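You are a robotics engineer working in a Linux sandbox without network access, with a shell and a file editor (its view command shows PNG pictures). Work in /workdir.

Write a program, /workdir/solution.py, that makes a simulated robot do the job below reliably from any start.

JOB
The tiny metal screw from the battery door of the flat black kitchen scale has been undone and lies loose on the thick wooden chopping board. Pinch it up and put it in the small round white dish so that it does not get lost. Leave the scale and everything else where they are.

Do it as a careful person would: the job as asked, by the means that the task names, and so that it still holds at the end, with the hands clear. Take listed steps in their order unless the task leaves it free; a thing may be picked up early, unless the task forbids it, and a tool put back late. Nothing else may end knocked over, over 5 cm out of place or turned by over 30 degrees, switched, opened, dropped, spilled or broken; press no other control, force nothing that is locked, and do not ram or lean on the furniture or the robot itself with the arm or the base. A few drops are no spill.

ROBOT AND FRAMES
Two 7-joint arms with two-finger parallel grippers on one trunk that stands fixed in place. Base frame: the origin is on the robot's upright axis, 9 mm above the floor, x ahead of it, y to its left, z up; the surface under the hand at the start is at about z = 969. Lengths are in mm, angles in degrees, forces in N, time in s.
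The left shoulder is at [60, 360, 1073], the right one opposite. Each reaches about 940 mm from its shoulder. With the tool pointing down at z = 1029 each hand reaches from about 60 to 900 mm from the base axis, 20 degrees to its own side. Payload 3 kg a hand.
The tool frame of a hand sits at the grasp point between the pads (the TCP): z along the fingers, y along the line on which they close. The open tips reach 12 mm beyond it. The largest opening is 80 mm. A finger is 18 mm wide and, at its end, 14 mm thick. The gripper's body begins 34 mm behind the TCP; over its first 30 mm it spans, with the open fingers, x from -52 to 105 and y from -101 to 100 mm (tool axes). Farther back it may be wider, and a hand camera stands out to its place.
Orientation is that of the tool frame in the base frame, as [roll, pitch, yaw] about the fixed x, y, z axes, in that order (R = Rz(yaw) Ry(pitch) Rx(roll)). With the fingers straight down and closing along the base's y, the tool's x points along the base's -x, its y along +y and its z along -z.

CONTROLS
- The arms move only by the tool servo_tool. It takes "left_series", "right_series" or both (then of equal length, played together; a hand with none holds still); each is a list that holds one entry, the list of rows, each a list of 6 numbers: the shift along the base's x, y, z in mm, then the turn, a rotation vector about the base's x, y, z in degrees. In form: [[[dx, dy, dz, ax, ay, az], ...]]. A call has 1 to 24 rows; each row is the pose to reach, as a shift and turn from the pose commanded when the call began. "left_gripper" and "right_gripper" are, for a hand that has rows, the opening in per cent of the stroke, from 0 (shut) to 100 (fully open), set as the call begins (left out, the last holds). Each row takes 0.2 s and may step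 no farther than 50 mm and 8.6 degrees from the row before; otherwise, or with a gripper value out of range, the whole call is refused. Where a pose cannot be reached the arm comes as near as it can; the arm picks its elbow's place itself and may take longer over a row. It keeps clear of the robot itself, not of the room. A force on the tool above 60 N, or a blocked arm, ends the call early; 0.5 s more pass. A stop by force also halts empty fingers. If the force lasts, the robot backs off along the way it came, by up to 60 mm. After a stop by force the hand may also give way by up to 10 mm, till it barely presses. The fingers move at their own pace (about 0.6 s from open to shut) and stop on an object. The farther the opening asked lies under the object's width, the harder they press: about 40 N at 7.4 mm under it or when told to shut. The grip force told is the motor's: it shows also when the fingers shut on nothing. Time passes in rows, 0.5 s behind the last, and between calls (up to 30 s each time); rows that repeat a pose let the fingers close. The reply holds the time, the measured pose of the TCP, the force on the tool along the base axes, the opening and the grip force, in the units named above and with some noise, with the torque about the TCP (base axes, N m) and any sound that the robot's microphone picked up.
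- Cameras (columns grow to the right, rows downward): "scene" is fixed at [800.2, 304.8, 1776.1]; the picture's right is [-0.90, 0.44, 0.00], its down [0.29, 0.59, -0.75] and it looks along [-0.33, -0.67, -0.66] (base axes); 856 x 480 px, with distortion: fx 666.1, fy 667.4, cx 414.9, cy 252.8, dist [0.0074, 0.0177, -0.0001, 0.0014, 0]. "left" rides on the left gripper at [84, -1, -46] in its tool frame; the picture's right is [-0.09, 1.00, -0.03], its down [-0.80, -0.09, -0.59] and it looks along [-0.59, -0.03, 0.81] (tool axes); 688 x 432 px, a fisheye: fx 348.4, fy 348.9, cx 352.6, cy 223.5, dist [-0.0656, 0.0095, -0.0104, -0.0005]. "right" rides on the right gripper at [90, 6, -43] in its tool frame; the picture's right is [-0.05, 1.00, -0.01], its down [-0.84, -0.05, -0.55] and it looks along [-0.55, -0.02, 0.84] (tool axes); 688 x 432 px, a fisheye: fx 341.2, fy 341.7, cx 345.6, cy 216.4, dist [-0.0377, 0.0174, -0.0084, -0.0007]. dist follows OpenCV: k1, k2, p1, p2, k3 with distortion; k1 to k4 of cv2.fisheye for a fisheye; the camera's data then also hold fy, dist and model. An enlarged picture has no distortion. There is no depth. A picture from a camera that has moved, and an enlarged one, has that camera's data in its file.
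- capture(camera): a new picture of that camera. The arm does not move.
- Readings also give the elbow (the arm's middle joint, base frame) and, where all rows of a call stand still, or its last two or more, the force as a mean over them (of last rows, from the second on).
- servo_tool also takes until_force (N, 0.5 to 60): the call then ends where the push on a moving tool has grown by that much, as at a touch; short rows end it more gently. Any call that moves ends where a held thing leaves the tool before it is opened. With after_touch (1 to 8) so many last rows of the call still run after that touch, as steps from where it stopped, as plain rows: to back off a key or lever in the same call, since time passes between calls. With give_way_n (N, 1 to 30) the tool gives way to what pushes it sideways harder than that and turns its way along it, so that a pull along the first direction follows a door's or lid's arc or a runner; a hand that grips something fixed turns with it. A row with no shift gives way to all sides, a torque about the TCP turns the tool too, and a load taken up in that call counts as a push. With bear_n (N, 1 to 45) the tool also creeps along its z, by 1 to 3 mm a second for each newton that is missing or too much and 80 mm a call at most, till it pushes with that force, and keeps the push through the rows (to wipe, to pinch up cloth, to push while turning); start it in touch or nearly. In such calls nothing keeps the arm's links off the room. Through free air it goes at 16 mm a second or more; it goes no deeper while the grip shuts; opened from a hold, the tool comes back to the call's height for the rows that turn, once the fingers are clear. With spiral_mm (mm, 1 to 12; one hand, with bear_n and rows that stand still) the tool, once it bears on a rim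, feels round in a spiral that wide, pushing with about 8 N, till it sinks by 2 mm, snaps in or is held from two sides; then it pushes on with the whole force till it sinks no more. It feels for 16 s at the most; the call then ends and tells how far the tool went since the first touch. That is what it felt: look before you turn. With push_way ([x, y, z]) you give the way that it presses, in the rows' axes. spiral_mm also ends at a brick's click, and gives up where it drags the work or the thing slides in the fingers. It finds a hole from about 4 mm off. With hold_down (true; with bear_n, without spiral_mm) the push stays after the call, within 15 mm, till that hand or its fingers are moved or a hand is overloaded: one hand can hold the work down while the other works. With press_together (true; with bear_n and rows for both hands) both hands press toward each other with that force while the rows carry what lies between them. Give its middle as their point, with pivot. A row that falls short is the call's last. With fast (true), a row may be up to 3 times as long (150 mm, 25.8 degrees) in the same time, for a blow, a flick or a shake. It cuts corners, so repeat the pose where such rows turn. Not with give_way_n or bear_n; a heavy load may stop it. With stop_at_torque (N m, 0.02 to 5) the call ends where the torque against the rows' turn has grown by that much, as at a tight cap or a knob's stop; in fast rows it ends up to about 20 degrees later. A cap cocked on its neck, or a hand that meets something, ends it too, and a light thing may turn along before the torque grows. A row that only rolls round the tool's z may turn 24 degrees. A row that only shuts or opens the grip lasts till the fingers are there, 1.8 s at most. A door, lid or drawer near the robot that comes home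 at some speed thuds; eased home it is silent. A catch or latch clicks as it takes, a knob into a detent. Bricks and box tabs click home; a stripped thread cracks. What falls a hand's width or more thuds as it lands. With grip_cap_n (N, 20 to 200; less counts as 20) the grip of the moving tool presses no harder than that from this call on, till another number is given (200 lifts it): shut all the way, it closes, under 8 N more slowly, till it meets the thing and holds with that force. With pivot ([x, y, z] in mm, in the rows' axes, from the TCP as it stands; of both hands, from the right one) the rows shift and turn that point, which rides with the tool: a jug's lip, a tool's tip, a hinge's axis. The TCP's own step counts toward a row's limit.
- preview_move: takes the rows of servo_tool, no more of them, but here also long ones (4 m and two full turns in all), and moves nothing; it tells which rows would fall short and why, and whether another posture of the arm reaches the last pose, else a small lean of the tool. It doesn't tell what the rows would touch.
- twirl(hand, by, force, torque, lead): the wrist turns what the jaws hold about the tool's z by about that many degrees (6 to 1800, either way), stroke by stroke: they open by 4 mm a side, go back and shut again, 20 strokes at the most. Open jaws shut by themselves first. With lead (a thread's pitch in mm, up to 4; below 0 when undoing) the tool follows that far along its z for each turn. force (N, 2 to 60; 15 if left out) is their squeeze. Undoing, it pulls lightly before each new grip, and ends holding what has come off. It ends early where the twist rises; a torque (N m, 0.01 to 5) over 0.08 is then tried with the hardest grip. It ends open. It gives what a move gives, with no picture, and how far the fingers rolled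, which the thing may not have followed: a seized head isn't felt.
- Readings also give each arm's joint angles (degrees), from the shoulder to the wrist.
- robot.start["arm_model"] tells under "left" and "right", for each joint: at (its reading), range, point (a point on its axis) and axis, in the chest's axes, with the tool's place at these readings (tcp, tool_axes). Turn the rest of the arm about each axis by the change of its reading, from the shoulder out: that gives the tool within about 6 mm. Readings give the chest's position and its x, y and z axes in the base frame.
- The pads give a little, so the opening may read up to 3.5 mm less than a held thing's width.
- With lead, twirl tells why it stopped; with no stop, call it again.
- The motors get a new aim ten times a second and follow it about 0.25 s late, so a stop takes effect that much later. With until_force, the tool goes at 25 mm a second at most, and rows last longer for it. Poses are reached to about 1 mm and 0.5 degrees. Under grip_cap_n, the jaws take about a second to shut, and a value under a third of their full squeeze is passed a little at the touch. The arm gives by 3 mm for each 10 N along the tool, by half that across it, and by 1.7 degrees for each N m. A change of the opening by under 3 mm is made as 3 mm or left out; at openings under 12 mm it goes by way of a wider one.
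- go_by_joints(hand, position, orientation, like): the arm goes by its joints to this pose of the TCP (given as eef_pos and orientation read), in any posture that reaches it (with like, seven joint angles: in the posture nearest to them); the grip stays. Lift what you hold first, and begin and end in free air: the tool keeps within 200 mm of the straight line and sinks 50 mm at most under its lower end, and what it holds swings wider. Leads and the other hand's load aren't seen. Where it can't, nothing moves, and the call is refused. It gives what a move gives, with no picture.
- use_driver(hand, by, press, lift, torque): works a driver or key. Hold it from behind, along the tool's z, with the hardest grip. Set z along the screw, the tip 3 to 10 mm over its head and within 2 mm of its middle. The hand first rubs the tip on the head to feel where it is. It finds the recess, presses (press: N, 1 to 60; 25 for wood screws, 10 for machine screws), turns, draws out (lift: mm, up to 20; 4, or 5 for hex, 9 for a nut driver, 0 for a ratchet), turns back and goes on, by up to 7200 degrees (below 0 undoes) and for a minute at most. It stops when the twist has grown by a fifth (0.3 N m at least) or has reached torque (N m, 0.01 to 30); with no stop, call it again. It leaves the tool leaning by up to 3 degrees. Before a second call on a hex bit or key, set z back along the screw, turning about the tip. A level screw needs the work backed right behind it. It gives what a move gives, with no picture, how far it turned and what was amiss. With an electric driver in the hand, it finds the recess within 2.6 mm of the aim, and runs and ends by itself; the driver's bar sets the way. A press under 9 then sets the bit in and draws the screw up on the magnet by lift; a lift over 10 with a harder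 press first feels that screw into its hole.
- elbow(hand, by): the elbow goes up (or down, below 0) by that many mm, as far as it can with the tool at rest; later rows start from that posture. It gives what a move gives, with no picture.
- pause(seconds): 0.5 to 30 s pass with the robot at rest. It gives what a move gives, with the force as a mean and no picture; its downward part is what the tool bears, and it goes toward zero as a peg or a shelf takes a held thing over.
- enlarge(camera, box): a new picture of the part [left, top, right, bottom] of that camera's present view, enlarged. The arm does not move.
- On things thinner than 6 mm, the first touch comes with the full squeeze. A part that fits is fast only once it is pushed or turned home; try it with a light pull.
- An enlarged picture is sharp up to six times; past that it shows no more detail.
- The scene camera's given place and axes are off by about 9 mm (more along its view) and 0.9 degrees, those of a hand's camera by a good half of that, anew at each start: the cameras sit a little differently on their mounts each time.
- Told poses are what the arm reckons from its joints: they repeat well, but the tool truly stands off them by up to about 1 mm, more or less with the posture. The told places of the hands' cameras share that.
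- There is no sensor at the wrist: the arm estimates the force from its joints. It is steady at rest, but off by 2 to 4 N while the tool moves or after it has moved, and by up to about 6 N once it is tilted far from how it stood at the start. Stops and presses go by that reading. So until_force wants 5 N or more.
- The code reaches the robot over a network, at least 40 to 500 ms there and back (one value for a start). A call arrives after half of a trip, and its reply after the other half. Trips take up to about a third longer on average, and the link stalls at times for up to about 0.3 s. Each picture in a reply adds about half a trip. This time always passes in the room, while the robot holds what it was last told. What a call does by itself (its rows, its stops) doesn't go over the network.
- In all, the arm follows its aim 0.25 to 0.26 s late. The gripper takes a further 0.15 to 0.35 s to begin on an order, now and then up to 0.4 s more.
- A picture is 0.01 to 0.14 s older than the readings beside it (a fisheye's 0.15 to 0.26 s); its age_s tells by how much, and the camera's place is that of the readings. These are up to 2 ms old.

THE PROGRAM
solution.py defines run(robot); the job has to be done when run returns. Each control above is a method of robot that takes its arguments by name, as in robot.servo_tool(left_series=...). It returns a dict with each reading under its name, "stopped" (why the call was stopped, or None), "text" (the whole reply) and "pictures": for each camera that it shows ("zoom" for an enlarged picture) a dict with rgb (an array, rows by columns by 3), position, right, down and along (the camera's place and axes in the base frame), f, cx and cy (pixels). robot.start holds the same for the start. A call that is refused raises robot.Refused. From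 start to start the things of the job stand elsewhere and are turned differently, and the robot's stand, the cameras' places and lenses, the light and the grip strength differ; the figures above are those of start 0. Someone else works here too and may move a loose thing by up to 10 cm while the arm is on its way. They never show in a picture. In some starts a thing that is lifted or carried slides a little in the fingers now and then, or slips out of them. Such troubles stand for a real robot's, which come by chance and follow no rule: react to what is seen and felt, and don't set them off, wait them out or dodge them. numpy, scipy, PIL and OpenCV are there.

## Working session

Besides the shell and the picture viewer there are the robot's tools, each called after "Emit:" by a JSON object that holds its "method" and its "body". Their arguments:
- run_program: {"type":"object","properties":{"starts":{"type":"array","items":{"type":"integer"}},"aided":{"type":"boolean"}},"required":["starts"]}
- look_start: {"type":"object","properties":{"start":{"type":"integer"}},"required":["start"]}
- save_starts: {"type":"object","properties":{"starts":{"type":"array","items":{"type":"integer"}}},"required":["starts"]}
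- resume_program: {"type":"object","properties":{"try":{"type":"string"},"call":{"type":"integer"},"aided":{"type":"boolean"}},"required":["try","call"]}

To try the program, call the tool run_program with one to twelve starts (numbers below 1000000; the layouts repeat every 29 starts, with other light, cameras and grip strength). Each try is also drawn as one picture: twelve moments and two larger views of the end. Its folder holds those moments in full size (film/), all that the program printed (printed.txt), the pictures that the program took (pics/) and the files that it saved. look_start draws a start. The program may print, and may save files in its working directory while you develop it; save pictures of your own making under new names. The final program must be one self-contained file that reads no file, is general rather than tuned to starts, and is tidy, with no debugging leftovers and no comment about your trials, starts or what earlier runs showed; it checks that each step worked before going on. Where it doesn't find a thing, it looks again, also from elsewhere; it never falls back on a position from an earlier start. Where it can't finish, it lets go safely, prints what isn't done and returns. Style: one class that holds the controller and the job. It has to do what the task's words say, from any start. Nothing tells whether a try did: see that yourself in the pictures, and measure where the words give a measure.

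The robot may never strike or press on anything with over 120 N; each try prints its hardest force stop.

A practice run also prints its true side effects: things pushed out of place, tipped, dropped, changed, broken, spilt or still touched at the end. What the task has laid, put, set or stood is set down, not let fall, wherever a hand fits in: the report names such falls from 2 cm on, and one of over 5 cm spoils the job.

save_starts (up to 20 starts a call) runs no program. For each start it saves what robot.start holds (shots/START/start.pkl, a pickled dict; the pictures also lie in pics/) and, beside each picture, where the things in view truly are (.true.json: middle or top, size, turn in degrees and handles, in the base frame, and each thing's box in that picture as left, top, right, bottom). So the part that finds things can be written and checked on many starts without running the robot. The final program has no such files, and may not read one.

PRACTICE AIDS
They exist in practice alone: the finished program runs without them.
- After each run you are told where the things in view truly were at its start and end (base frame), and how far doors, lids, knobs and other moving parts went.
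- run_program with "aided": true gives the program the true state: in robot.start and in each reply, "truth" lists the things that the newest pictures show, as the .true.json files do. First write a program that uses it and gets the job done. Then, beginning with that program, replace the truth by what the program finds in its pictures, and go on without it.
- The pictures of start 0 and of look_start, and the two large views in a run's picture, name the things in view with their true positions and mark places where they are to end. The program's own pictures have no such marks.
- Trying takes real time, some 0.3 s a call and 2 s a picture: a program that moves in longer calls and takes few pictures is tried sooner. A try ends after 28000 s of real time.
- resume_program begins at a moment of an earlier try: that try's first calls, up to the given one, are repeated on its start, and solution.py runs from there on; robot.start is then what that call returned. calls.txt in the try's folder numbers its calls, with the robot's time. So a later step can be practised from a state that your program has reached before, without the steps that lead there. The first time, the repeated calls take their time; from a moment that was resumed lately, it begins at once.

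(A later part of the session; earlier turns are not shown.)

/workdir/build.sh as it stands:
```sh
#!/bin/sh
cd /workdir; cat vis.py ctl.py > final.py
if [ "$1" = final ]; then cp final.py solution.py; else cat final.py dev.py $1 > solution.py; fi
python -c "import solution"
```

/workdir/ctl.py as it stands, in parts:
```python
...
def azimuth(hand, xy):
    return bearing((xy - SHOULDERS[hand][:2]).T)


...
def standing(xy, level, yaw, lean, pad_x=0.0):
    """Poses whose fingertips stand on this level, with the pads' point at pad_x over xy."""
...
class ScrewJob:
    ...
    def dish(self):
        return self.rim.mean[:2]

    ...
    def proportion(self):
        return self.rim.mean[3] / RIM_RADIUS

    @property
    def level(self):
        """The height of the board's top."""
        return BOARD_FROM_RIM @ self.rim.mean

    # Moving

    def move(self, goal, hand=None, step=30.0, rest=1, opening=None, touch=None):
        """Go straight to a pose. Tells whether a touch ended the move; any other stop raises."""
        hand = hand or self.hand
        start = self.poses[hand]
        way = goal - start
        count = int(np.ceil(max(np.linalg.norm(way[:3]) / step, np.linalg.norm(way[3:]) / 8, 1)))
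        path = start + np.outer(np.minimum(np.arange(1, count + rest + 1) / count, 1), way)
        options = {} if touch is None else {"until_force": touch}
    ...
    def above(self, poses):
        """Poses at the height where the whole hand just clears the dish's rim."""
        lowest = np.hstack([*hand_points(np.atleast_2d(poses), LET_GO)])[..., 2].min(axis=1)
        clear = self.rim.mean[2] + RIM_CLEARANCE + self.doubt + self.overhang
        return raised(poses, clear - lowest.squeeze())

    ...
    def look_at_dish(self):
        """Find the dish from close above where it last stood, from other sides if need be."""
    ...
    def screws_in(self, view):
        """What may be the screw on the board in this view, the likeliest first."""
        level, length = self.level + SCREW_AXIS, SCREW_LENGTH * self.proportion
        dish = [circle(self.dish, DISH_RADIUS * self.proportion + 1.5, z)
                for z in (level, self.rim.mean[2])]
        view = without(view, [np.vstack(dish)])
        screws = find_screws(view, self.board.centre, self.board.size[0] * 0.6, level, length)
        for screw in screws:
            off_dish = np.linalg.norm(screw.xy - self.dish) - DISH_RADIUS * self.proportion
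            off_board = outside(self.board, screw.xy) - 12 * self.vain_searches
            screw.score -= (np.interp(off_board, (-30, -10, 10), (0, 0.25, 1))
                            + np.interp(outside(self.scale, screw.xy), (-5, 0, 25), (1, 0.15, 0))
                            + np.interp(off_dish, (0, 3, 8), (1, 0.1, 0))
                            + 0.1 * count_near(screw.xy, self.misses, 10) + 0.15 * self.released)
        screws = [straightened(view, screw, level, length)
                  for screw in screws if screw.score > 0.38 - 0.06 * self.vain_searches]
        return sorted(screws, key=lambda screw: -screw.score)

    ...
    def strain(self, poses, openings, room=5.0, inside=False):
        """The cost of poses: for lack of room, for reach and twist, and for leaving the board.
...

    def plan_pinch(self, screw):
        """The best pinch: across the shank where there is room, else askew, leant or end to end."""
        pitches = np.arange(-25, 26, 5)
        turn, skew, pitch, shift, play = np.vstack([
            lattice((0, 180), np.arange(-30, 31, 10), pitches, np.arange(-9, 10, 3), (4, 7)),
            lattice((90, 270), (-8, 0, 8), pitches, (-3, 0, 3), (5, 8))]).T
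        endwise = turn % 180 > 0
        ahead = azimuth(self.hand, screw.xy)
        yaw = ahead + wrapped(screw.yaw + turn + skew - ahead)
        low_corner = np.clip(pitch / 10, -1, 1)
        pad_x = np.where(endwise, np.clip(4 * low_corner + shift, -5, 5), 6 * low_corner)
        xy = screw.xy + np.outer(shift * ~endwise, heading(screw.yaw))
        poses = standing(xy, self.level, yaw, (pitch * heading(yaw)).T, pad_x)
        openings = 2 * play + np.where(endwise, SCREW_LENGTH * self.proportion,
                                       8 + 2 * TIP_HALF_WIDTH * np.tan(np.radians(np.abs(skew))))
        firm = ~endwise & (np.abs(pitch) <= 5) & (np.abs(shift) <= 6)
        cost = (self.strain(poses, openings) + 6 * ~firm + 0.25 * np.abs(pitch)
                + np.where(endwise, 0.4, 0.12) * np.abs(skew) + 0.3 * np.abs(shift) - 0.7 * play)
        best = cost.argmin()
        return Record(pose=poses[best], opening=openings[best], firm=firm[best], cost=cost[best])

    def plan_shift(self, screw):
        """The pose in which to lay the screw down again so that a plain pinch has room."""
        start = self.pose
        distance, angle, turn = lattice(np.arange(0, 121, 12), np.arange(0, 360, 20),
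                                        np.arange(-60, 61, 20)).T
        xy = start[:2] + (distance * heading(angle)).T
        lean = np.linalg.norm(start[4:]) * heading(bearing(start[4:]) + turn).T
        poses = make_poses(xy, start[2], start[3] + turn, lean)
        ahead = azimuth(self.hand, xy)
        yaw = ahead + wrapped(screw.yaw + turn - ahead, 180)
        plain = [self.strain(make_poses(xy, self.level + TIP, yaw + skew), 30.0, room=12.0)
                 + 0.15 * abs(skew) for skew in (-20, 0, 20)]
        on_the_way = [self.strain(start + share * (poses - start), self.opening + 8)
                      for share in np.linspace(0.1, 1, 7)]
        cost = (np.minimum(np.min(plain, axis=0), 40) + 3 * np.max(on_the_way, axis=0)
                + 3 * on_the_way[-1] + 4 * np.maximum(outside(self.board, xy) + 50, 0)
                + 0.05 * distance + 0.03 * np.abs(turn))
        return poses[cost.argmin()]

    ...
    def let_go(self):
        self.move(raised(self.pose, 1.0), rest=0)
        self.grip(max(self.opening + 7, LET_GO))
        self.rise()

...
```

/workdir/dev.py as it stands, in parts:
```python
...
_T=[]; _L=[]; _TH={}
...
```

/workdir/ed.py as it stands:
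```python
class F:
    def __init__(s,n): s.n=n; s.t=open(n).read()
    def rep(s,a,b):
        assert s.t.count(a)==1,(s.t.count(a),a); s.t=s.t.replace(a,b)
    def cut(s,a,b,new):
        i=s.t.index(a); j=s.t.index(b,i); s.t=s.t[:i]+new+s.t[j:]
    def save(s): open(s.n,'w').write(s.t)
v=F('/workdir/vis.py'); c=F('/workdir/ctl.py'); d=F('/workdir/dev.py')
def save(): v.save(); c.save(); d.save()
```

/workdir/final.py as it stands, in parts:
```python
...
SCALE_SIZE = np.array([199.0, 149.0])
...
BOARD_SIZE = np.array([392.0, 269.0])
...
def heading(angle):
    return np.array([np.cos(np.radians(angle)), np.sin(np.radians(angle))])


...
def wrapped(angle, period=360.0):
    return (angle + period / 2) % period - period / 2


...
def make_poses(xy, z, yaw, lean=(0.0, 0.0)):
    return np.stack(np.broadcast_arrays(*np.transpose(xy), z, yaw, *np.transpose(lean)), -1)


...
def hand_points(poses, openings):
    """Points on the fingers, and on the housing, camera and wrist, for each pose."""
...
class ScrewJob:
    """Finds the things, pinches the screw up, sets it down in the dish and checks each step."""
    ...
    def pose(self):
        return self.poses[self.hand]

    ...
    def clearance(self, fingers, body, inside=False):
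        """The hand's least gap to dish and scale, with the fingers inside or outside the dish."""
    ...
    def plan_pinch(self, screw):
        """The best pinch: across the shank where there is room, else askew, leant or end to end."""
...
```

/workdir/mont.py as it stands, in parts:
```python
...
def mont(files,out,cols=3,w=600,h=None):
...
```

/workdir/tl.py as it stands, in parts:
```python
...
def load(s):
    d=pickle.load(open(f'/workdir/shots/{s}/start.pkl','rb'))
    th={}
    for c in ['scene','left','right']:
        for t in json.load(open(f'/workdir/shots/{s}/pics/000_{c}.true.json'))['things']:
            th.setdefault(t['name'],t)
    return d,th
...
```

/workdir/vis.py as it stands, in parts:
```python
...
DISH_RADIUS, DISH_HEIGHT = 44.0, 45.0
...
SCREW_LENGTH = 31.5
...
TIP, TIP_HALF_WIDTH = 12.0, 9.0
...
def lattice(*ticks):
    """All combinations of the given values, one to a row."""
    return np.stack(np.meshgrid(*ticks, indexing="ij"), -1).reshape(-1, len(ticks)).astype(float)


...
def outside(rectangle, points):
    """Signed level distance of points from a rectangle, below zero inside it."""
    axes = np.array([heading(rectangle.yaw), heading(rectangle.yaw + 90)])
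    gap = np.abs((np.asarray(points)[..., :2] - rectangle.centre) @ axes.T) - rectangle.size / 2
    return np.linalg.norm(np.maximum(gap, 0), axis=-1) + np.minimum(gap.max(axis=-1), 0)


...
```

```bash
cd /workdir && export OMP_NUM_THREADS=1 OPENBLAS_NUM_THREADS=1; cat > t7.py <<'E'
from final import *; import time
j=ScrewJob.__new__(ScrewJob); j.hand='right'; j.blocked_yaws=[]; j.shut=False; j.doubt=.5
lv=980
for p in (.94,1.06):
  xy=np.array([60.+680,-360]); j.rim=Record(mean=np.r_[xy,lv+45*p,41*p]); j.scale=Record(centre=xy+[-50,-220],yaw=0,size=SCALE_SIZE)
  j.board=Record(centre=xy+[-40,-110],yaw=90,size=BOARD_SIZE*p); j.gate=make_poses([400,-360],lv+82,0); j.poses={'right':make_poses(xy,lv+82,0)}
  for rel in (0,30,60,90):
    o=[]
    for gap in (0,5,10,18):
        ends=lambda r:np.linalg.norm(np.array([-r,0])+np.outer(np.linspace(-16,16,9),heading(rel)),axis=1).min()
        r=next(r for r in np.arange(30,99,.5) if ends(r)>43*p+gap+2)
        s=Record(xy=xy+[-r,0],yaw=rel); P=j.plan_pinch(s)
        o.append(f"g{gap}: rel{wrapped(P.pose[3]-rel,180):.0f} ln{np.hypot(*P.pose[4:]):.0f} c{P.cost:.0f} cl{j.clearance(*hand_points(P.pose[None],P.opening))[0]:.1f}")
    print(p,'radial+',rel,' | '.join(o))
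E
python t7.py
```

```text
0.94 radial+ 0 g0: rel0 ln0 c-3 cl7.4 | g5: rel0 ln0 c-3 cl7.4 | g10: rel0 ln0 c-3 cl8.1 | g18: rel0 ln0 c-3 cl15.4
0.94 radial+ 30 g0: rel-10 ln0 c0 cl4.1 | g5: rel0 ln0 c-2 cl4.4 | g10: rel0 ln0 c-3 cl5.5 | g18: rel10 ln0 c-3 cl5.6
0.94 radial+ 60 g0: rel-30 ln0 c51 cl-1.5 | g5: rel-30 ln0 c10 cl2.7 | g10: rel-30 ln0 c1 cl4.5 | g18: rel-20 ln0 c0 cl5.1
0.94 radial+ 90 g0: rel-90 ln0 c20 cl0.4 | g5: rel-90 ln0 c3 cl4.7 | g10: rel-90 ln0 c2 cl6.4 | g18: rel-90 ln0 c2 cl7.4
1.06 radial+ 0 g0: rel0 ln0 c-3 cl4.4 | g5: rel0 ln0 c-4 cl4.6 | g10: rel0 ln0 c-5 cl4.6 | g18: rel0 ln0 c-5 cl4.6
1.06 radial+ 30 g0: rel-30 ln5 c6 cl1.7 | g5: rel-20 ln0 c-0 cl4.6 | g10: rel-20 ln0 c-2 cl4.3 | g18: rel0 ln0 c-3 cl4.6
1.06 radial+ 60 g0: rel-30 ln0 c75 cl-3.4 | g5: rel-82 ln5 c26 cl0.2 | g10: rel-82 ln10 c9 cl2.9 | g18: rel-30 ln5 c3 cl3.5
1.06 radial+ 90 g0: rel-90 ln5 c31 cl-0.5 | g5: rel-90 ln10 c5 cl3.1 | g10: rel-90 ln10 c3 cl4.9 | g18: rel-90 ln0 c2 cl3.4
```

```bash
cd /workdir && cat > x_hard.py <<'E'

_sd=ScrewJob.set_down
def _drop(self):
    if hasattr(self,'_did'): return _sd(self)
    self._did=1; g=np.random.default_rng(int(abs(self.robot.start['left_eef_pos'][0]*10+self.robot.start['right_eef_pos'][2]*1000)))
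    self.look_at_dish()
    for _ in range(5000):
        a=g.uniform(0,360); rel=g.uniform(-90,90); gap=g.uniform(1,9); ahead=azimuth(self.hand,self.dish); yaw=ahead+wrapped(a+rel-ahead,180)
        r=next(r for r in np.arange(30,99,.5) if np.linalg.norm(np.array([r,0])+np.outer(np.linspace(-17,17,9),heading(rel)),axis=1).min()>43*self.proportion+gap+2)
        xy=self.dish+r*heading(a); P=self.above(make_poses(xy,0.,yaw))
        if outside(self.board,xy)<-25 and outside(self.scale,xy)>25 and self.strain(P[None],10.)[0]<8: break
    _T.append(f'!! DROP az{wrapped(a-ahead):.0f} rel{rel:.0f} gap{gap:.0f}')
    self.move(P,step=15); self.let_go(); raise RuntimeError('test drop')
ScrewJob.set_down=_drop
E
./build.sh x_hard.py
```

```text
(no output)
```

Emit:
{"method": "run_program", "body": {"starts": [14,15,20,21,22,25], "aided": true}}

```text
start 14: the program ran to its end; ended at 122 s after 53 calls; force stops 0; side effects: none; picture: runs/014_start14/film.png
truly, at the start (base frame, mm): screw middle [628.0, 243.0, 1000.0], turned 99.0 degrees; ramekin middle [679.0, 347.0, 1019.0], turned -76.0 degrees
truly, at the end (base frame, mm): screw middle [697.0, 250.0, 1003.0], turned -99.0 degrees; ramekin middle [699.0, 250.0, 1019.0], turned -74.0 degrees; chopping board middle [704.0, 189.0, 967.0], turned -96.0 degrees; kitchen scale middle [699.0, 88.0, 1005.0], turned 84.0 degrees
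truly, parts that move: kitchen scale tare button slides from 0 (shut) to 2 (open) mm: -0 at the start, -0 to -0 on the way, -0 at the end; microwave start button slides from 0 (shut) to 2 (open) mm: -0 at the start, -0 to -0 on the way, -0 at the end; microwave time dial turns from 0 (shut) to 240 (open) degrees: 0 at the start, 0 to 0 on the way, 0 at the end; microwave stop button slides from 0 (shut) to 2 (open) mm: -0 at the start, -0 to -0 on the way, -0 at the end; toaster cancel button slides from 0 (shut) to 2 (open) mm: -0 at the start, -0 to -0 on the way, -0 at the end; toaster lever slides from 0 (shut) to 79 (open) mm: -0 at the start, -0 to -0 on the way, -0 at the end; toaster browning dial turns from 0 (shut) to 250 (open) degrees: 100 at the start, 100 to 100 on the way, 100 at the end; microwave door turns from 0 (shut) to 100 (open) degrees: 0 at the start, 0 to 0 on the way, 0 at the end
Trying again: test drop
The screw lies in the dish.

start 15: the program ran to its end; ended at 140 s after 54 calls; force stops 0; side effects: ramekin was pushed out of place; picture: runs/014_start15/film.png
truly, at the start (base frame, mm): screw middle [601.0, -379.0, 1043.0], turned 23.0 degrees; ramekin middle [712.0, -327.0, 1063.0], turned 56.0 degrees; kitchen scale middle [520.0, -502.0, 1048.0], turned 39.0 degrees; kitchen scale tare button middle [614.0, -535.0, 1059.0], slid to -0.0 (shut 0.0, open 2.0); chopping board middle [597.0, -432.0, 1009.0], turned -141.0 degrees
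truly, at the end (base frame, mm): screw middle [685.0, -470.0, 1046.0], turned 66.0 degrees; ramekin middle [681.0, -469.0, 1063.0], turned 69.0 degrees; kitchen scale middle [520.0, -502.0, 1048.0], turned 39.0 degrees; chopping board middle [597.0, -432.0, 1009.0], turned -141.0 degrees; kitchen scale tare button middle [614.0, -535.0, 1059.0], slid to -0.0 (shut 0.0, open 2.0); oven mode dial middle [181.0, -536.0, 868.0], turned to -0.0 degrees (shut 0.0, open 270.0)
truly, parts that move: kitchen scale tare button slides from 0 (shut) to 2 (open) mm: -0 at the start, -0 to -0 on the way, -0 at the end; oven mode dial turns from 0 (shut) to 270 (open) degrees: -0 at the start, -0 to -0 on the way, -0 at the end; microwave start button slides from 0 (shut) to 2 (open) mm: -0 at the start, -0 to -0 on the way, -0 at the end; microwave time dial turns from 0 (shut) to 240 (open) degrees: 0 at the start, 0 to 0 on the way, 0 at the end; microwave stop button slides from 0 (shut) to 2 (open) mm: -0 at the start, -0 to -0 on the way, -0 at the end; toaster cancel button slides from 0 (shut) to 2 (open) mm: -0 at the start, -0 to -0 on the way, -0 at the end; toaster lever slides from 0 (shut) to 82 (open) mm: -0 at the start, -0 to -0 on the way, -0 at the end; toaster browning dial turns from 0 (shut) to 250 (open) degrees: 100 at the start, 100 to 100 on the way, 100 at the end
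Trying again: test drop
The screw lies in the dish.

start 20: the program ran to its end; ended at 96 s after 43 calls; force stops 0; side effects: none; picture: runs/014_start20/film.png
truly, at the start (base frame, mm): screw middle [563.0, 280.0, 1005.0], turned -111.0 degrees; ramekin middle [717.0, 358.0, 1025.0], turned 96.0 degrees; kitchen scale middle [630.0, 128.0, 1011.0], turned 86.0 degrees; kitchen scale tare button middle [715.0, 173.0, 1021.0], slid to -0.0 (shut 0.0, open 2.0); chopping board middle [631.0, 229.0, 973.0], turned -94.0 degrees; microwave door middle [635.0, 770.0, 1086.0], turned to 0.0 degrees (shut 0.0, open 100.0)
truly, at the end (base frame, mm): screw middle [633.0, 354.0, 1009.0], turned -93.0 degrees; ramekin middle [631.0, 358.0, 1025.0], turned 96.0 degrees; chopping board middle [631.0, 229.0, 973.0], turned -94.0 degrees; kitchen scale middle [630.0, 128.0, 1011.0], turned 86.0 degrees; kitchen scale tare button middle [715.0, 173.0, 1021.0], slid to -0.0 (shut 0.0, open 2.0)
truly, parts that move: kitchen scale tare button slides from 0 (shut) to 2 (open) mm: -0 at the start, -0 to -0 on the way, -0 at the end; microwave door turns from 0 (shut) to 100 (open) degrees: 0 at the start, 0 to 0 on the way, 0 at the end; microwave start button slides from 0 (shut) to 2 (open) mm: -0 at the start, -0 to -0 on the way, -0 at the end; microwave time dial turns from 0 (shut) to 240 (open) degrees: 0 at the start, 0 to 0 on the way, 0 at the end; microwave stop button slides from 0 (shut) to 2 (open) mm: -0 at the start, -0 to -0 on the way, -0 at the end; toaster cancel button slides from 0 (shut) to 2 (open) mm: -0 at the start, -0 to -0 on the way, -0 at the end; toaster lever slides from 0 (shut) to 80 (open) mm: -0 at the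 start, -0 to -0 on the way, -0 at the end; toaster browning dial turns from 0 (shut) to 250 (open) degrees: 100 at the start, 100 to 100 on the way, 100 at the end
Trying again: test drop
The screw lies in the dish.

start 21: the program ran to its end; ended at 103 s after 43 calls; force stops 0; side effects: none; picture: runs/014_start21/film.png
truly, at the start (base frame, mm): screw middle [593.0, -215.0, 1046.0], turned -121.0 degrees; ramekin middle [722.0, -278.0, 1066.0], turned 164.0 degrees; kitchen scale middle [556.0, -377.0, 1052.0], turned 47.0 degrees; kitchen scale tare button middle [654.0, -397.0, 1063.0], slid to -0.0 (shut 0.0, open 2.0); chopping board middle [624.0, -297.0, 1013.0], turned -133.0 degrees
truly, at the end (base frame, mm): screw middle [728.0, -277.0, 1049.0], turned -80.0 degrees; ramekin middle [722.0, -278.0, 1066.0], turned 164.0 degrees; kitchen scale middle [556.0, -377.0, 1052.0], turned 47.0 degrees; chopping board middle [624.0, -297.0, 1013.0], turned -133.0 degrees; kitchen scale tare button middle [654.0, -397.0, 1063.0], slid to -0.0 (shut 0.0, open 2.0); oven mode dial middle [265.0, -531.0, 871.0], turned to 0.0 degrees (shut 0.0, open 270.0)
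truly, parts that move: kitchen scale tare button slides from 0 (shut) to 2 (open) mm: -0 at the start, -0 to -0 on the way, -0 at the end; oven mode dial turns from 0 (shut) to 270 (open) degrees: 0 at the start, 0 to 0 on the way, 0 at the end; microwave start button slides from 0 (shut) to 2 (open) mm: -0 at the start, -0 to -0 on the way, -0 at the end; microwave time dial turns from 0 (shut) to 240 (open) degrees: 0 at the start, 0 to 0 on the way, 0 at the end; toaster cancel button slides from 0 (shut) to 2 (open) mm: -0 at the start, -0 to -0 on the way, -0 at the end; microwave stop button slides from 0 (shut) to 2 (open) mm: -0 at the start, -0 to -0 on the way, -0 at the end; toaster lever slides from 0 (shut) to 82 (open) mm: -0 at the start, -0 to -0 on the way, -0 at the end; toaster browning dial turns from 0 (shut) to 250 (open) degrees: 100 at the start, 100 to 100 on the way, 100 at the end
Trying again: stopped in row 5 (right hand): the held thing left the tool; the commanded pose is now the measured one
Trying again: stopped in row 3 (right hand): the held thing left the tool; the commanded pose is now the measured one
The screw lies in the dish.

start 22: the program ran to its end; ended at 100 s after 42 calls; force stops 0; side effects: none; picture: runs/014_start22/film.png
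truly, at the start (base frame, mm): screw middle [615.0, -328.0, 1035.0], turned 52.0 degrees; ramekin middle [705.0, -237.0, 1055.0], turned 167.0 degrees; kitchen scale middle [546.0, -496.0, 1041.0], turned 39.0 degrees; kitchen scale tare button middle [639.0, -529.0, 1051.0], slid to -0.0 (shut 0.0, open 2.0)
truly, at the end (base frame, mm): screw middle [705.0, -237.0, 1038.0], turned -59.0 degrees; ramekin middle [705.0, -237.0, 1055.0], turned 167.0 degrees; kitchen scale middle [546.0, -496.0, 1041.0], turned 39.0 degrees; chopping board middle [623.0, -427.0, 1002.0], turned -141.0 degrees; kitchen scale tare button middle [639.0, -529.0, 1051.0], slid to -0.0 (shut 0.0, open 2.0); oven mode dial middle [220.0, -519.0, 862.0], turned to 0.0 degrees (shut 0.0, open 270.0)
truly, parts that move: kitchen scale tare button slides from 0 (shut) to 2 (open) mm: -0 at the start, -0 to -0 on the way, -0 at the end; oven mode dial turns from 0 (shut) to 270 (open) degrees: 0 at the start, 0 to 0 on the way, 0 at the end; microwave time dial turns from 0 (shut) to 240 (open) degrees: 0 at the start, 0 to 0 on the way, 0 at the end; microwave start button slides from 0 (shut) to 2 (open) mm: -0 at the start, -0 to -0 on the way, -0 at the end; microwave stop button slides from 0 (shut) to 2 (open) mm: -0 at the start, -0 to -0 on the way, -0 at the end; microwave door turns from 0 (shut) to 100 (open) degrees: 0 at the start, 0 to 0 on the way, 0 at the end; toaster lever slides from 0 (shut) to 81 (open) mm: -0 at the start, -0 to -0 on the way, -0 at the end; toaster cancel button slides from 0 (shut) to 2 (open) mm: -0 at the start, -0 to -0 on the way, -0 at the end
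Trying again: test drop
The screw lies in the dish.

start 25: the program ran to its end; ended at 96 s after 40 calls; force stops 0; side effects: none; picture: runs/014_start25/film.png
truly, at the start (base frame, mm): screw middle [678.0, -205.0, 1008.0], turned -168.0 degrees; ramekin middle [799.0, -161.0, 1028.0], turned -47.0 degrees; kitchen scale middle [618.0, -355.0, 1014.0], turned 36.0 degrees; kitchen scale tare button middle [707.0, -391.0, 1024.0], slid to -0.0 (shut 0.0, open 2.0); chopping board middle [696.0, -292.0, 976.0], turned -144.0 degrees; kitchen roll middle [843.0, -553.0, 1072.0], turned -138.0 degrees
truly, at the end (base frame, mm): screw middle [804.0, -159.0, 1012.0], turned 106.0 degrees; ramekin middle [799.0, -161.0, 1028.0], turned -47.0 degrees; kitchen scale middle [618.0, -355.0, 1014.0], turned 36.0 degrees; chopping board middle [696.0, -292.0, 976.0], turned -144.0 degrees; kitchen scale tare button middle [707.0, -391.0, 1024.0], slid to -0.0 (shut 0.0, open 2.0); oven mode dial middle [231.0, -512.0, 840.0], turned to 0.0 degrees (shut 0.0, open 270.0)
truly, parts that move: kitchen scale tare button slides from 0 (shut) to 2 (open) mm: -0 at the start, -0 to -0 on the way, -0 at the end; oven mode dial turns from 0 (shut) to 270 (open) degrees: 0 at the start, 0 to 0 on the way, 0 at the end; microwave stop button slides from 0 (shut) to 2 (open) mm: -0 at the start, -0 to -0 on the way, -0 at the end; microwave start button slides from 0 (shut) to 2 (open) mm: -0 at the start, -0 to -0 on the way, -0 at the end; microwave time dial turns from 0 (shut) to 240 (open) degrees: 0 at the start, 0 to 0 on the way, 0 at the end; microwave door turns from 0 (shut) to 100 (open) degrees: 0 at the start, 0 to 0 on the way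, 0 at the end; toaster lever slides from 0 (shut) to 79 (open) mm: -0 at the start, -0 to -0 on the way, -0 at the end; microwave turntable turns from 0 (shut) to 360 (open) degrees: -0 at the start, -0 to -0 on the way, -0 at the end
Trying again: test drop
The screw lies in the dish.
```

```bash
cd /workdir && python sm.py runs/014_* | cut -c1-1100
```

```text
014_start14 dz -7,-7 d.72/2 s.83/2 d.71/3 d.72/2 d.63/1 s.5/4 P(y8 ln0 open22 cost-5 rel0 clear5.7)>1.15 o2.9 d.70/2 <!! DROP az-163 rel-56 gap5> d.64/2 s.63/4 P(y31 ln5 open49 WEAK cost9 rel82 clear2.3)>-0.5 o32.6 SHIFT[-36.8, -30.9, -60.0] edge -47>0.80 o32.6 d.64/2 s.77/1 P(y72 ln0 open22 cost-3 rel-0 clear7.3)>0.24 o2.9 d.69/2 R(y-10 ln0 gap0.0 clear6.6)>0.32 o2.9 d.62/2 s d.61/1 <in dish True>
014_start15 dz 2,2 d.71/3 s.85/5 d.61/1 d.61/1 dX.40/1 s.83/1 P(y-62 ln0 open22 cost-4 rel0 clear16.2)>2.28 o2.6 d.56/2 <!! DROP az68 rel66 gap2> dX.36/2 s.44/8 d.63/2 s.58/6 P(y-88 ln5 open32 WEAK cost45 rel-30 clear-0.5)>-0.3 o6.2 SHIFT[-91.9, 77.1, 0.0] edge -68>0.5 o6.2 dX.19/81 s.79/5 P(y-81 ln0 open22 cost-3 rel0 clear41.3)>0.23 o2.6 d.56/0 d.55/0 R(y-25 ln0 gap0.0 clear3.6)>-0.2 o2.6 d.56/1 <in dish True>
014_start20 dz 5,3 d.70/5 s.81/2 dX.49/82 d.60/3 d.60/3 d.61/3 s.8/2 P(y0 ln0 open29 cost-1 rel20 clear5.9)>2.80 o2.3 d.66/1 <!! DROP az-44 rel-7 gap6> d.68/1 s.69/7 d.75/1 s.53/2 P(y-48 ln5 open22 cost-3 rel0 clear6.4)>-0.0 o2.3 d.65/1 R(y-0 ln0 gap0.0 clear6.1)>2.21 o2.3 d.51/1 <in dish True>
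014_start21 dz 1,1 d.73/5 s.76/3 d.59/3 d.62/2 s.77/1 P(y-32 ln0 open22 cost-4 rel0 clear19.6)>0.44 o2.5 <!! move: stopped in row 5 (right hand): the held thing left > d.64/2 s.69/3 P(y98 ln0 open29 cost-1 rel20 clear7.3)>0.20 o2.5 <!! move: stopped in row 3 (right hand): the held thing left > d.56/2 s.46/3 d.58/2 s.52/6 P(y75 ln0 open22 cost-4 rel0 clear4.5)>-0.0 o2.5 d.62/1 R(y7 ln0 gap0.0 clear3.6)>-0.0 o2.5 d.48/1 <in dish True>
014_start22 dz -0,0 d.78/7 s.79/5 d.70/1 d.48/1 s.81/3 P(y-6 ln0 open32 cost-1 rel30 clear14.7)>1.19 o6.6 d.67/2 <!! DROP az-60 rel50 gap3> d.50/2 s d.77/1 s.53/6 d.78/1 s.56/5 P(y-28 ln5 open29 cost20 rel-20 clear3.8)>0.01 o2.6 d.65/1 R(y26 ln0 gap0.0 clear5.5)>2.14 o2.3 d.60/1 <in dish True>
014_start25 dz -3,-4 d.79/4 s.82/3 d.72/3 dX.34/3 s.79/3 P(y73 ln0 open32 cost-0 rel-30 clear15.1)>3.00 o2.4 d.64/1 <!! DROP az122 rel17 gap6> d.49/1 s.59/5 d.66/0 s.42/5 P(y-65 ln0 open22 cost6 rel0 clear6.8)>0.07 o6.2 d.60/1 R(y15 ln0 gap0.0 clear7.3)>-0.1 o6.2 d.62/1 <in dish True>
```

```bash
cd /workdir && awk '/DROP/{f=1} f' runs/014_start15/txt.txt | cut -c1-175 | head -42; grep "^dish" runs/014_start15/txt.txt | head -5 | cut -c1-130
```

```text
!! DROP az68 rel66 gap2
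  t55.2 move [761.9, -361.2, 1104.3, -50.4, 0.0, 0.0] err [-0.0, 0.3, -0.2, 0.3, -0.2, -0.2] F[-1.3, 0.6, 0.2] o2.6  
  t56.3 move [761.9, -361.2, 1105.3, -50.4, 0.0, 0.0] err [0.2, 0.3, -0.3, -0.2, -0.2, -0.2] F[-1.3, -0.5, -0.8] o2.6  
  t58.2 move [761.9, -361.2, 1105.3, -50.4, 0.0, 0.0] err [0.2, 0.3, -0.3, -0.2, -0.2, -0.2] F[-1.3, -0.5, -0.7] o9.2  
plan_pinch [598.6, -378.4, 1051.2, -62.1, 0.0, -0.0] open 22 firm True cost -4 rel 0 clear 16.2
  t61.5 move [598.6, -378.4, 1121.2, -62.1, 0.0, 0.0] err [0.2, -0.5, -0.3, 0.0, -0.2, -0.0] F[-1.7, 0.7, -0.5] o80.0  
dish False 0.36 [737.1, -410.8, 1087.7, 44.2] level 1039.2 doubt 0.5 p 1.079 TRUE [739.0, -412.0, 1063.0] 56.0
screws [([756.8, -357.6], 132, 0.44)] TRUE [764.0, -362.0, 1042.0] 37.0
plan_pinch [758.1, -356.0, 1051.9, 49.9, -3.2, -3.8] open 50 firm False cost 50 rel -82 clear -1.7
  t66.3 move [746.8, -357.6, 1121.2, -25.1, 0.0, 0.0] err [-0.4, 0.0, -0.1, -0.2, 0.2, -0.1] F[-1.8, 0.8, -0.1] o80.0  
dish True 0.63 [737.9, -410.6, 1087.7, 44.2] level 1039.2 doubt 0.5 p 1.078 TRUE [739.0, -412.0, 1063.0] 56.0
screws [([760.9, -356.9], 122, 0.58)] TRUE [764.0, -362.0, 1042.0] 37.0
plan_pinch [756.2, -351.3, 1051.9, -87.6, 0.2, -5.0] open 32 firm False cost 45 rel -30 clear -0.5
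  t71.3 move [756.2, -351.3, 1104.9, -87.6, 0.2, -5.0] err [-0.1, 0.6, -0.0, -0.2, -0.0, 0.1] F[-2.0, 0.9, -0.3] o32.5  
  t74.5 move [756.2, -351.3, 1057.7, -87.6, 0.2, -5.0] err [0.0, -0.2, -0.1, -0.2, -0.0, 0.1] F[-0.5, 0.4, 0.9] o32.5  
  t77.7 move [756.2, -351.3, 1046.2, -87.6, 0.2, -5.0] err [-0.3, -0.1, 5.4, -0.2, -0.0, 0.1] F[-0.7, 0.8, 0.8] o32.5 TOUCH 
lower -0.3045044749298995
  t80.2 move [755.9, -351.4, 1051.1, -87.8, 0.2, -4.9] err [-0.2, 0.1, 0.5, -0.0, -0.0, 0.1] F[-1.4, 0.6, 2.4] o6.2  
plan_shift [-91.9, 77.1, 0.0] edge -68
  t83.0 move [755.9, -351.4, 1056.1, -87.8, 0.2, -4.9] err [-0.4, 0.1, 0.2, 0.0, 0.0, 0.0] F[-2.2, 0.3, -0.5] o6.2  
  t87.3 move [664.0, -274.3, 1056.1, -87.8, 0.2, -4.9] err [0.2, 0.3, 0.0, 0.0, 0.0, 0.0] F[0.4, -0.9, -0.2] o6.2  
  t90.1 move [664.0, -274.3, 1045.4, -87.8, 0.2, -4.9] err [0.3, 0.5, 6.2, 0.0, 0.0, 0.0] F[0.4, -1.7, 0.1] o6.2 TOUCH 
lower 0.5
  t91.2 move [664.3, -273.8, 1052.6, -87.8, 0.2, -4.9] err [0.1, -0.2, 0.1, 0.0, 0.0, 0.0] F[1.6, -0.8, 0.3] o6.2  
  t93.3 move [664.3, -273.8, 1052.6, -87.8, 0.2, -4.9] err [0.1, -0.2, 0.1, 0.0, 0.0, 0.0] F[1.6, -0.8, 0.4] o13.2  
  t95.3 move [664.3, -273.8, 1104.7, -87.8, 0.2, -4.9] err [0.1, -0.3, -0.0, 0.0, 0.0, 0.0] F[-1.2, 0.9, -2.0] o13.2  
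plan_pinch [664.0, -274.3, 1051.0, -57.6, 0.0, -0.0] open 22 firm True cost -3 rel 0 clear 45.0
  t98.1 move [664.0, -274.3, 1121.0, -57.6, 0.0, 0.0] err [0.4, -0.4, -0.1, 0.2, 0.1, -0.1] F[-2.1, 0.9, -0.4] o80.0  
dish False 0.19 [738.0, -410.7, 1087.5, 44.2] level 1039.0 doubt 0.5 p 1.078 TRUE [681.0, -468.0, 1063.0] 69.0
screws [([667.6, -285.7], 99, 0.79)] TRUE [669.0, -290.0, 1042.0] 11.0
plan_pinch [667.6, -285.7, 1051.0, -80.9, 0.0, -0.0] open 22 firm True cost -3 rel 0 clear 41.3
  t102.2 move [667.6, -285.7, 1104.0, -80.9, 0.0, 0.0] err [-0.1, 0.0, 0.6, -0.1, -0.1, -0.0] F[-0.1, 0.0, -0.5] o22.3  
  t105.3 move [667.6, -285.7, 1056.7, -80.9, 0.0, 0.0] err [-0.0, 0.1, -0.2, 0.0, -0.2, -0.0] F[0.0, 1.2, 0.9] o22.3  
  t108.5 move [667.6, -285.7, 1045.2, -80.9, 0.0, 0.0] err [0.1, 0.1, 6.0, 0.0, -0.1, -0.0] F[-0.3, 0.6, 0.8] o22.3 TOUCH 
lower 0.23760822584904417
  t110.7 move [667.7, -285.6, 1050.7, -80.9, -0.1, -0.0] err [0.1, 0.1, 0.4, -0.1, 0.0, -0.1] F[-0.1, 1.1, 2.9] o2.6  
  t112.9 move [667.7, -285.6, 1104.2, -80.9, -0.1, -0.0] err [-0.4, 0.1, -0.6, 0.0, 0.0, 0.0] F[-1.7, 0.7, -1.5] o2.6  
  t116.4 move [738.0, -410.7, 1104.2, -4.3, 0.0, 0.0] err [-0.4, -0.4, -0.7, 0.2, 0.1, -0.0] F[-2.6, 0.4, -1.7] o2.6  
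dish True 0.56 [680.6, -467.7, 1087.6, 44.2] level 1039.1 doubt 0.5 p 1.078 TRUE [681.0, -468.0, 1063.0] 69.0
dish True 0.55 [680.7, -467.9, 1087.6, 44.2] level 1039.1 doubt 0.5 p 1.078 TRUE [681.0, -468.0, 1063.0] 69.0
plan_release [680.7, -467.9, 1055.4, -24.9, 0.0, -0.0] gap 0.0 clear 3.6
  t121.8 move [680.7, -467.9, 1104.2, -24.9, 0.0, 0.0] err [-0.4, -0.2, -0.4, 0.3, -0.1, 0.2] F[-1.1, 0.2, -0.4] o2.6  
dish True 0.71 [708.9, -327.5, 1089.8, 44.5] level 1041.0 doubt 14.0 p 1.085 TRUE [712.0, -327.0, 1063.0] 56.0
dish True 0.61 [738.2, -412.7, 1086.7, 44.8] level 1037.6 doubt 14.0 p 1.092 TRUE [739.0, -412.0, 1063.0] 56.0
dish True 0.61 [739.3, -413.0, 1086.1, 44.8] level 1036.9 doubt 14.0 p 1.093 TRUE [739.0, -412.0, 1063.0] 56.0
dish False 0.40 [739.3, -413.0, 1086.1, 44.8] level 1036.9 doubt 14.0 p 1.093 TRUE [739.0, -412.0, 1063.0] 56.0
dish True 0.56 [737.1, -410.8, 1087.7, 44.2] level 1039.2 doubt 0.5 p 1.079 TRUE [739.0, -412.0, 1063.0] 56.0
```

View /workdir/runs/014_start15/film.png

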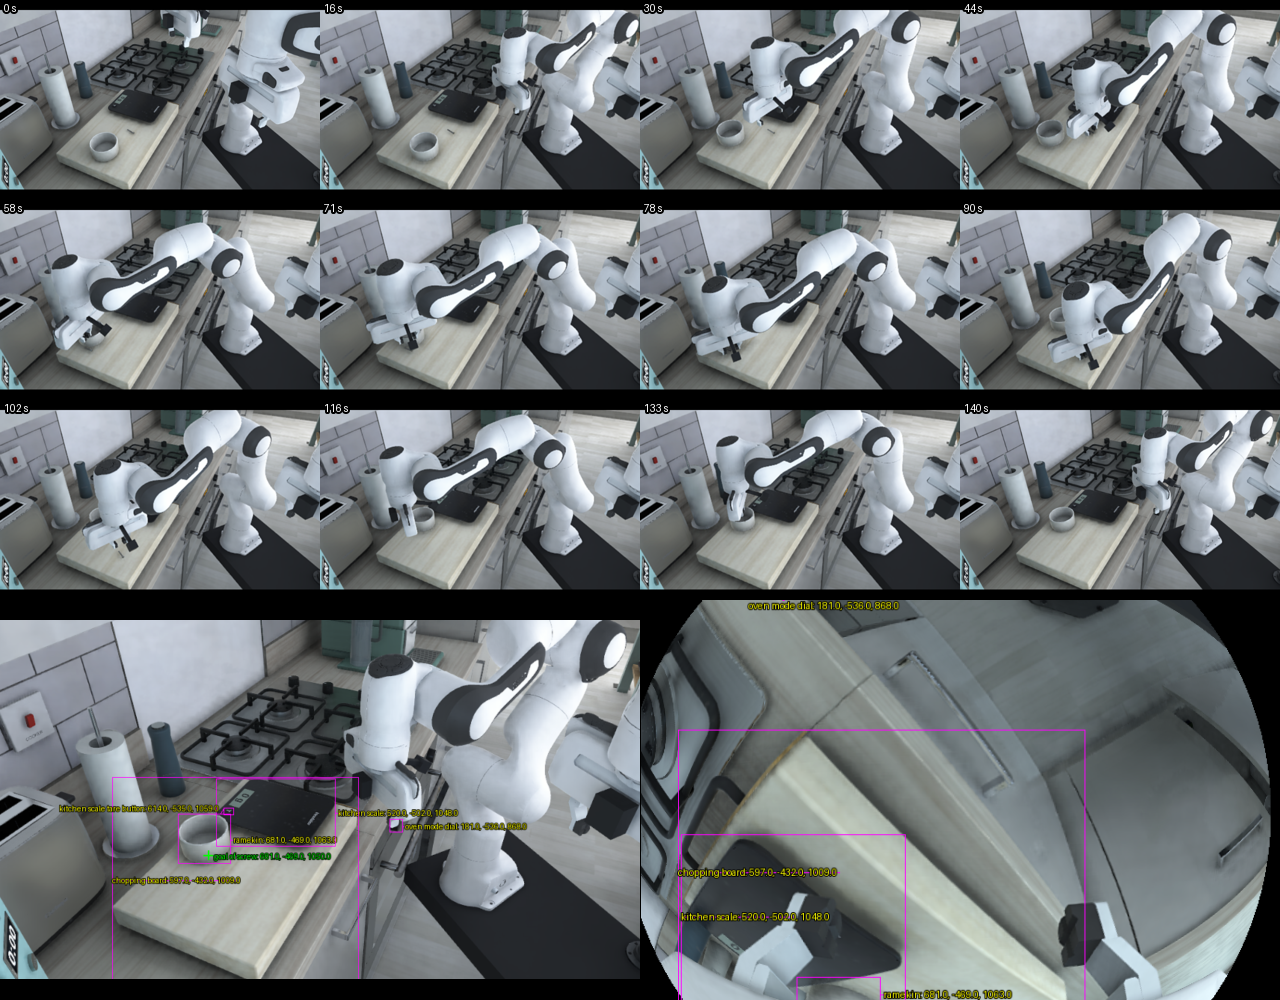

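```bash
cd /workdir && ls runs/014_start15 runs/014_start15/film; python - <<'E'
import pickle,glob,cv2; from mont import mont
L=pickle.load(open('runs/014_start15/log.pkl','rb'))
for n,k,r in L:
    if 70<r.get('clock',0)<96: print(n,r['clock'],r.get('right_ft_torque'),r.get('right_grip_force'),[(t['name'],t['centre'],t['yaw']) for t in r.get('truth',[]) if t['name'] in('ramekin','screw')],repr(r['text'][:110]))
fs=sorted(glob.glob('runs/014_start15/film/*'))[5:9]
mont([cv2.resize(cv2.imread(f)[200:450,90:430],None,fx=2,fy=2,interpolation=cv2.INTER_CUBIC) for f in fs],'v/a.png',2,680)
E
```

```text
runs/014_start15:
calls.txt
film
film.png
log.pkl
pics
printed.txt
solution.py
txt.txt

runs/014_start15/film:
00_0s.png
01_16s.png
02_30s.png
03_44s.png
04_58s.png
05_71s.png
06_78s.png
07_90s.png
08_102s.png
09_116s.png
10_133s.png
11_140s.png
servo_tool 71.3 [-0.16, -0.05, -0.09] 0.1 [('screw', [764.0, -362.0, 1042.0], 37.0), ('ramekin', [739.0, -412.0, 1063.0], 56.0)] 'clock: 71.3\nleft_eef_pos: [322.0, 57.7, 1328.3]\nleft_orientation: [-180.0, 0.0, 180.0]\nleft_wrist_force: [-0.6'
servo_tool 74.5 [-0.04, -0.05, -0.24] 0.1 [('screw', [764.0, -362.0, 1042.0], 37.0), ('ramekin', [739.0, -412.0, 1063.0], 56.0)] 'clock: 74.5\nleft_eef_pos: [322.0, 57.7, 1328.3]\nleft_orientation: [-180.0, 0.0, 180.0]\nleft_wrist_force: [-0.7'
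servo_tool 77.7 [-0.29, -0.07, -0.15] 0.1 [('screw', [764.0, -362.0, 1042.0], 37.0), ('ramekin', [739.0, -412.0, 1063.0], 56.0)] 'clock: 77.7\nleft_eef_pos: [322.0, 57.7, 1328.4]\nleft_orientation: [-180.0, 0.0, 180.0]\nleft_wrist_force: [-0.7'
servo_tool 80.2 [-0.18, 0.16, -0.27] 47.4 [('screw', [759.0, -367.0, 1043.0], 11.0), ('ramekin', [681.0, -468.0, 1063.0], 69.0)] 'clock: 80.2\nleft_eef_pos: [321.9, 57.8, 1328.4]\nleft_orientation: [-180.0, 0.0, 180.0]\nleft_wrist_force: [-0.7'
servo_tool 83.0 [-0.18, -0.11, 0.04] 46.9 [('screw', [758.0, -367.0, 1048.0], 11.0), ('ramekin', [681.0, -468.0, 1063.0], 69.0)] 'clock: 83.0\nleft_eef_pos: [322.0, 57.7, 1328.4]\nleft_orientation: [-180.0, 0.0, 180.0]\nleft_wrist_force: [-0.8'
servo_tool 87.3 [-0.03, 0.04, 0.14] 47.2 [('screw', [667.0, -290.0, 1048.0], 11.0), ('ramekin', [681.0, -468.0, 1063.0], 69.0)] 'clock: 87.3\nleft_eef_pos: [321.9, 57.7, 1328.4]\nleft_orientation: [-180.0, 0.0, 180.0]\nleft_wrist_force: [-0.5'
servo_tool 90.1 [0.19, -0.03, 0.06] 46.7 [('screw', [667.0, -290.0, 1043.0], 11.0), ('ramekin', [681.0, -468.0, 1063.0], 69.0)] 'clock: 90.1\nleft_eef_pos: [322.0, 57.7, 1328.3]\nleft_orientation: [-180.0, 0.0, 180.0]\nleft_wrist_force: [-0.5'
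servo_tool 91.2 [0.03, 0.04, -0.02] 47.4 [('screw', [667.0, -290.0, 1044.0], 11.0), ('ramekin', [681.0, -468.0, 1063.0], 69.0)] 'clock: 91.2\nleft_eef_pos: [322.0, 57.7, 1328.4]\nleft_orientation: [-180.0, 0.0, 180.0]\nleft_wrist_force: [-0.5'
servo_tool 93.3 [0.03, 0.04, -0.03] 0.1 [('screw', [669.0, -290.0, 1042.0], 10.0), ('ramekin', [681.0, -468.0, 1063.0], 69.0)] 'clock: 93.3\nleft_eef_pos: [322.0, 57.7, 1328.4]\nleft_orientation: [-180.0, 0.0, 180.0]\nleft_wrist_force: [-0.5'
servo_tool 95.3 [-0.23, -0.15, -0.22] 0.0 [('screw', [669.0, -290.0, 1042.0], 11.0), ('ramekin', [681.0, -468.0, 1063.0], 69.0)] 'clock: 95.3\nleft_eef_pos: [322.0, 57.7, 1328.4]\nleft_orientation: [-180.0, 0.0, 180.0]\nleft_wrist_force: [-0.5'
```

View /workdir/v/a.png

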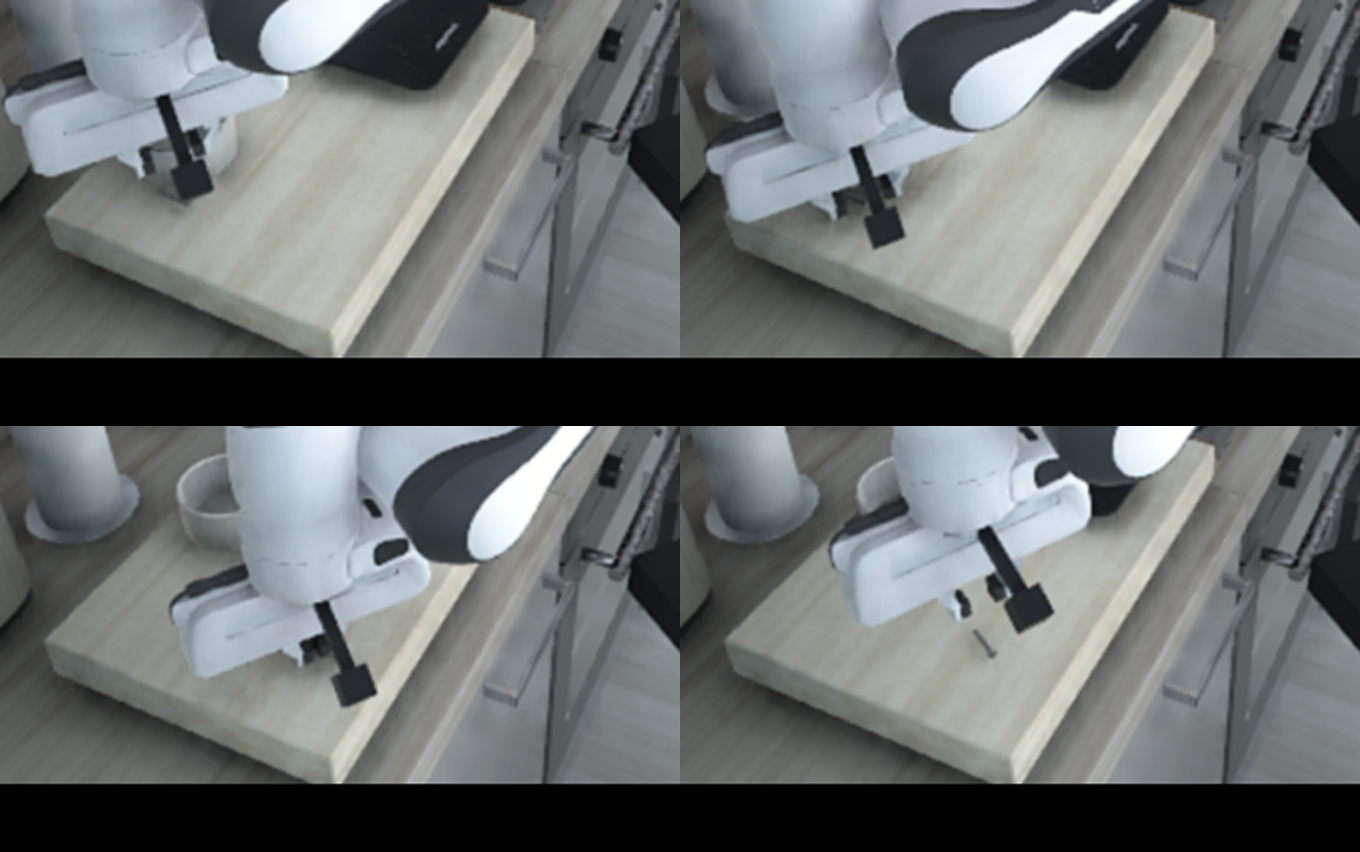

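```bash
cd /workdir && python - <<'E'
from ed import *
c.cut('    def plan_pinch','    def plan_shift','''    def plan_pinch(self, screw):
        """The best pinch: across the shank where there is room, else askew, leant or end to end.

        Shutting fingers line the screw up midway between them, which must not jam it on the dish.
        """
        def gap_to_dish(middle, yaw):
            points = middle + np.multiply.outer(np.linspace(-0.5, 0.5, 7) * length, heading(yaw).T)
            return self.off_dish(points).min(axis=0)

        length, pitches = SCREW_LENGTH * self.proportion, np.arange(-20, 21, 5)
        turn, skew, pitch, shift, aside, play = np.vstack([
            lattice((0, 180), np.arange(-30, 31, 10), pitches, np.arange(-9, 10, 3),
                    np.arange(-18, 19, 6), (4, 7)),
            lattice((90, 270), (-8, 0, 8), pitches, (-3, 0, 3), [0], (5, 8))]).T
        endwise = turn % 180 > 0
        ahead = azimuth(self.hand, screw.xy)
        yaw = ahead + wrapped(screw.yaw + turn + skew - ahead)
        low_corner = np.clip(pitch / 10, -1, 1)
        pad_x = np.where(endwise, np.clip(4 * low_corner + shift, -5, 5), 6 * low_corner)
        along = shift * ~endwise
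        xy = screw.xy + (along * heading(screw.yaw)[:, None] + aside * heading(yaw + 90)).T
        poses = standing(xy, self.level, yaw, (pitch * heading(yaw)).T, pad_x)
        width = np.where(endwise, length, 8 + 2 * TIP_HALF_WIDTH * np.tan(np.radians(np.abs(skew))))
        openings = width + 2 * (play + np.abs(aside))
        jam = (min(gap_to_dish(screw.xy, screw.yaw), 9)
               - gap_to_dish(xy - (along * heading(screw.yaw + skew)).T, screw.yaw + skew))
        firm = ~endwise & (np.abs(pitch) <= 5) & (np.abs(shift) <= 6)
        cost = (self.strain(poses, openings) + 10 * np.maximum(jam, 0) + 6 * ~firm - 0.7 * play
                + np.where(endwise, 0.4, 0.12) * np.abs(skew)
                + 0.25 * np.abs(pitch) + 0.3 * np.abs(shift) + 0.25 * np.abs(aside))
        best = cost.argmin()
        return Record(pose=poses[best], opening=openings[best], firm=firm[best], cost=cost[best])

''')
c.rep('''    # Moving
''','''    def off_dish(self, points):
        return np.linalg.norm(points[..., :2] - self.dish, axis=-1) - DISH_RADIUS * self.proportion

    # Moving
''')
c.rep('''            off_dish = np.linalg.norm(screw.xy - self.dish) - DISH_RADIUS * self.proportion
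''','')
c.rep('np.interp(off_dish, (0, 3, 8)','np.interp(self.off_dish(screw.xy), (0, 3, 8)')
save()
E
./build.sh x_hard.py; export OMP_NUM_THREADS=1 OPENBLAS_NUM_THREADS=1; sed -i 's/for rel in (0,30,60,90)/for rel in (0,30,45,60,75,90)/; s/ c{P.cost:.0f} cl/ o{P.opening:.0f} c{P.cost:.0f} sh{min(j.clearance(*hand_points(P.pose[None],o_))[0] for o_ in np.linspace(33 if abs(wrapped(P.pose[3]-rel,180))>60 else 2,P.opening,8)):.1f} cl/' t7.py; /usr/bin/time -f "%e s %M kB" python t7.py
```

```text
bash: /usr/bin/time: No such file or directory
```

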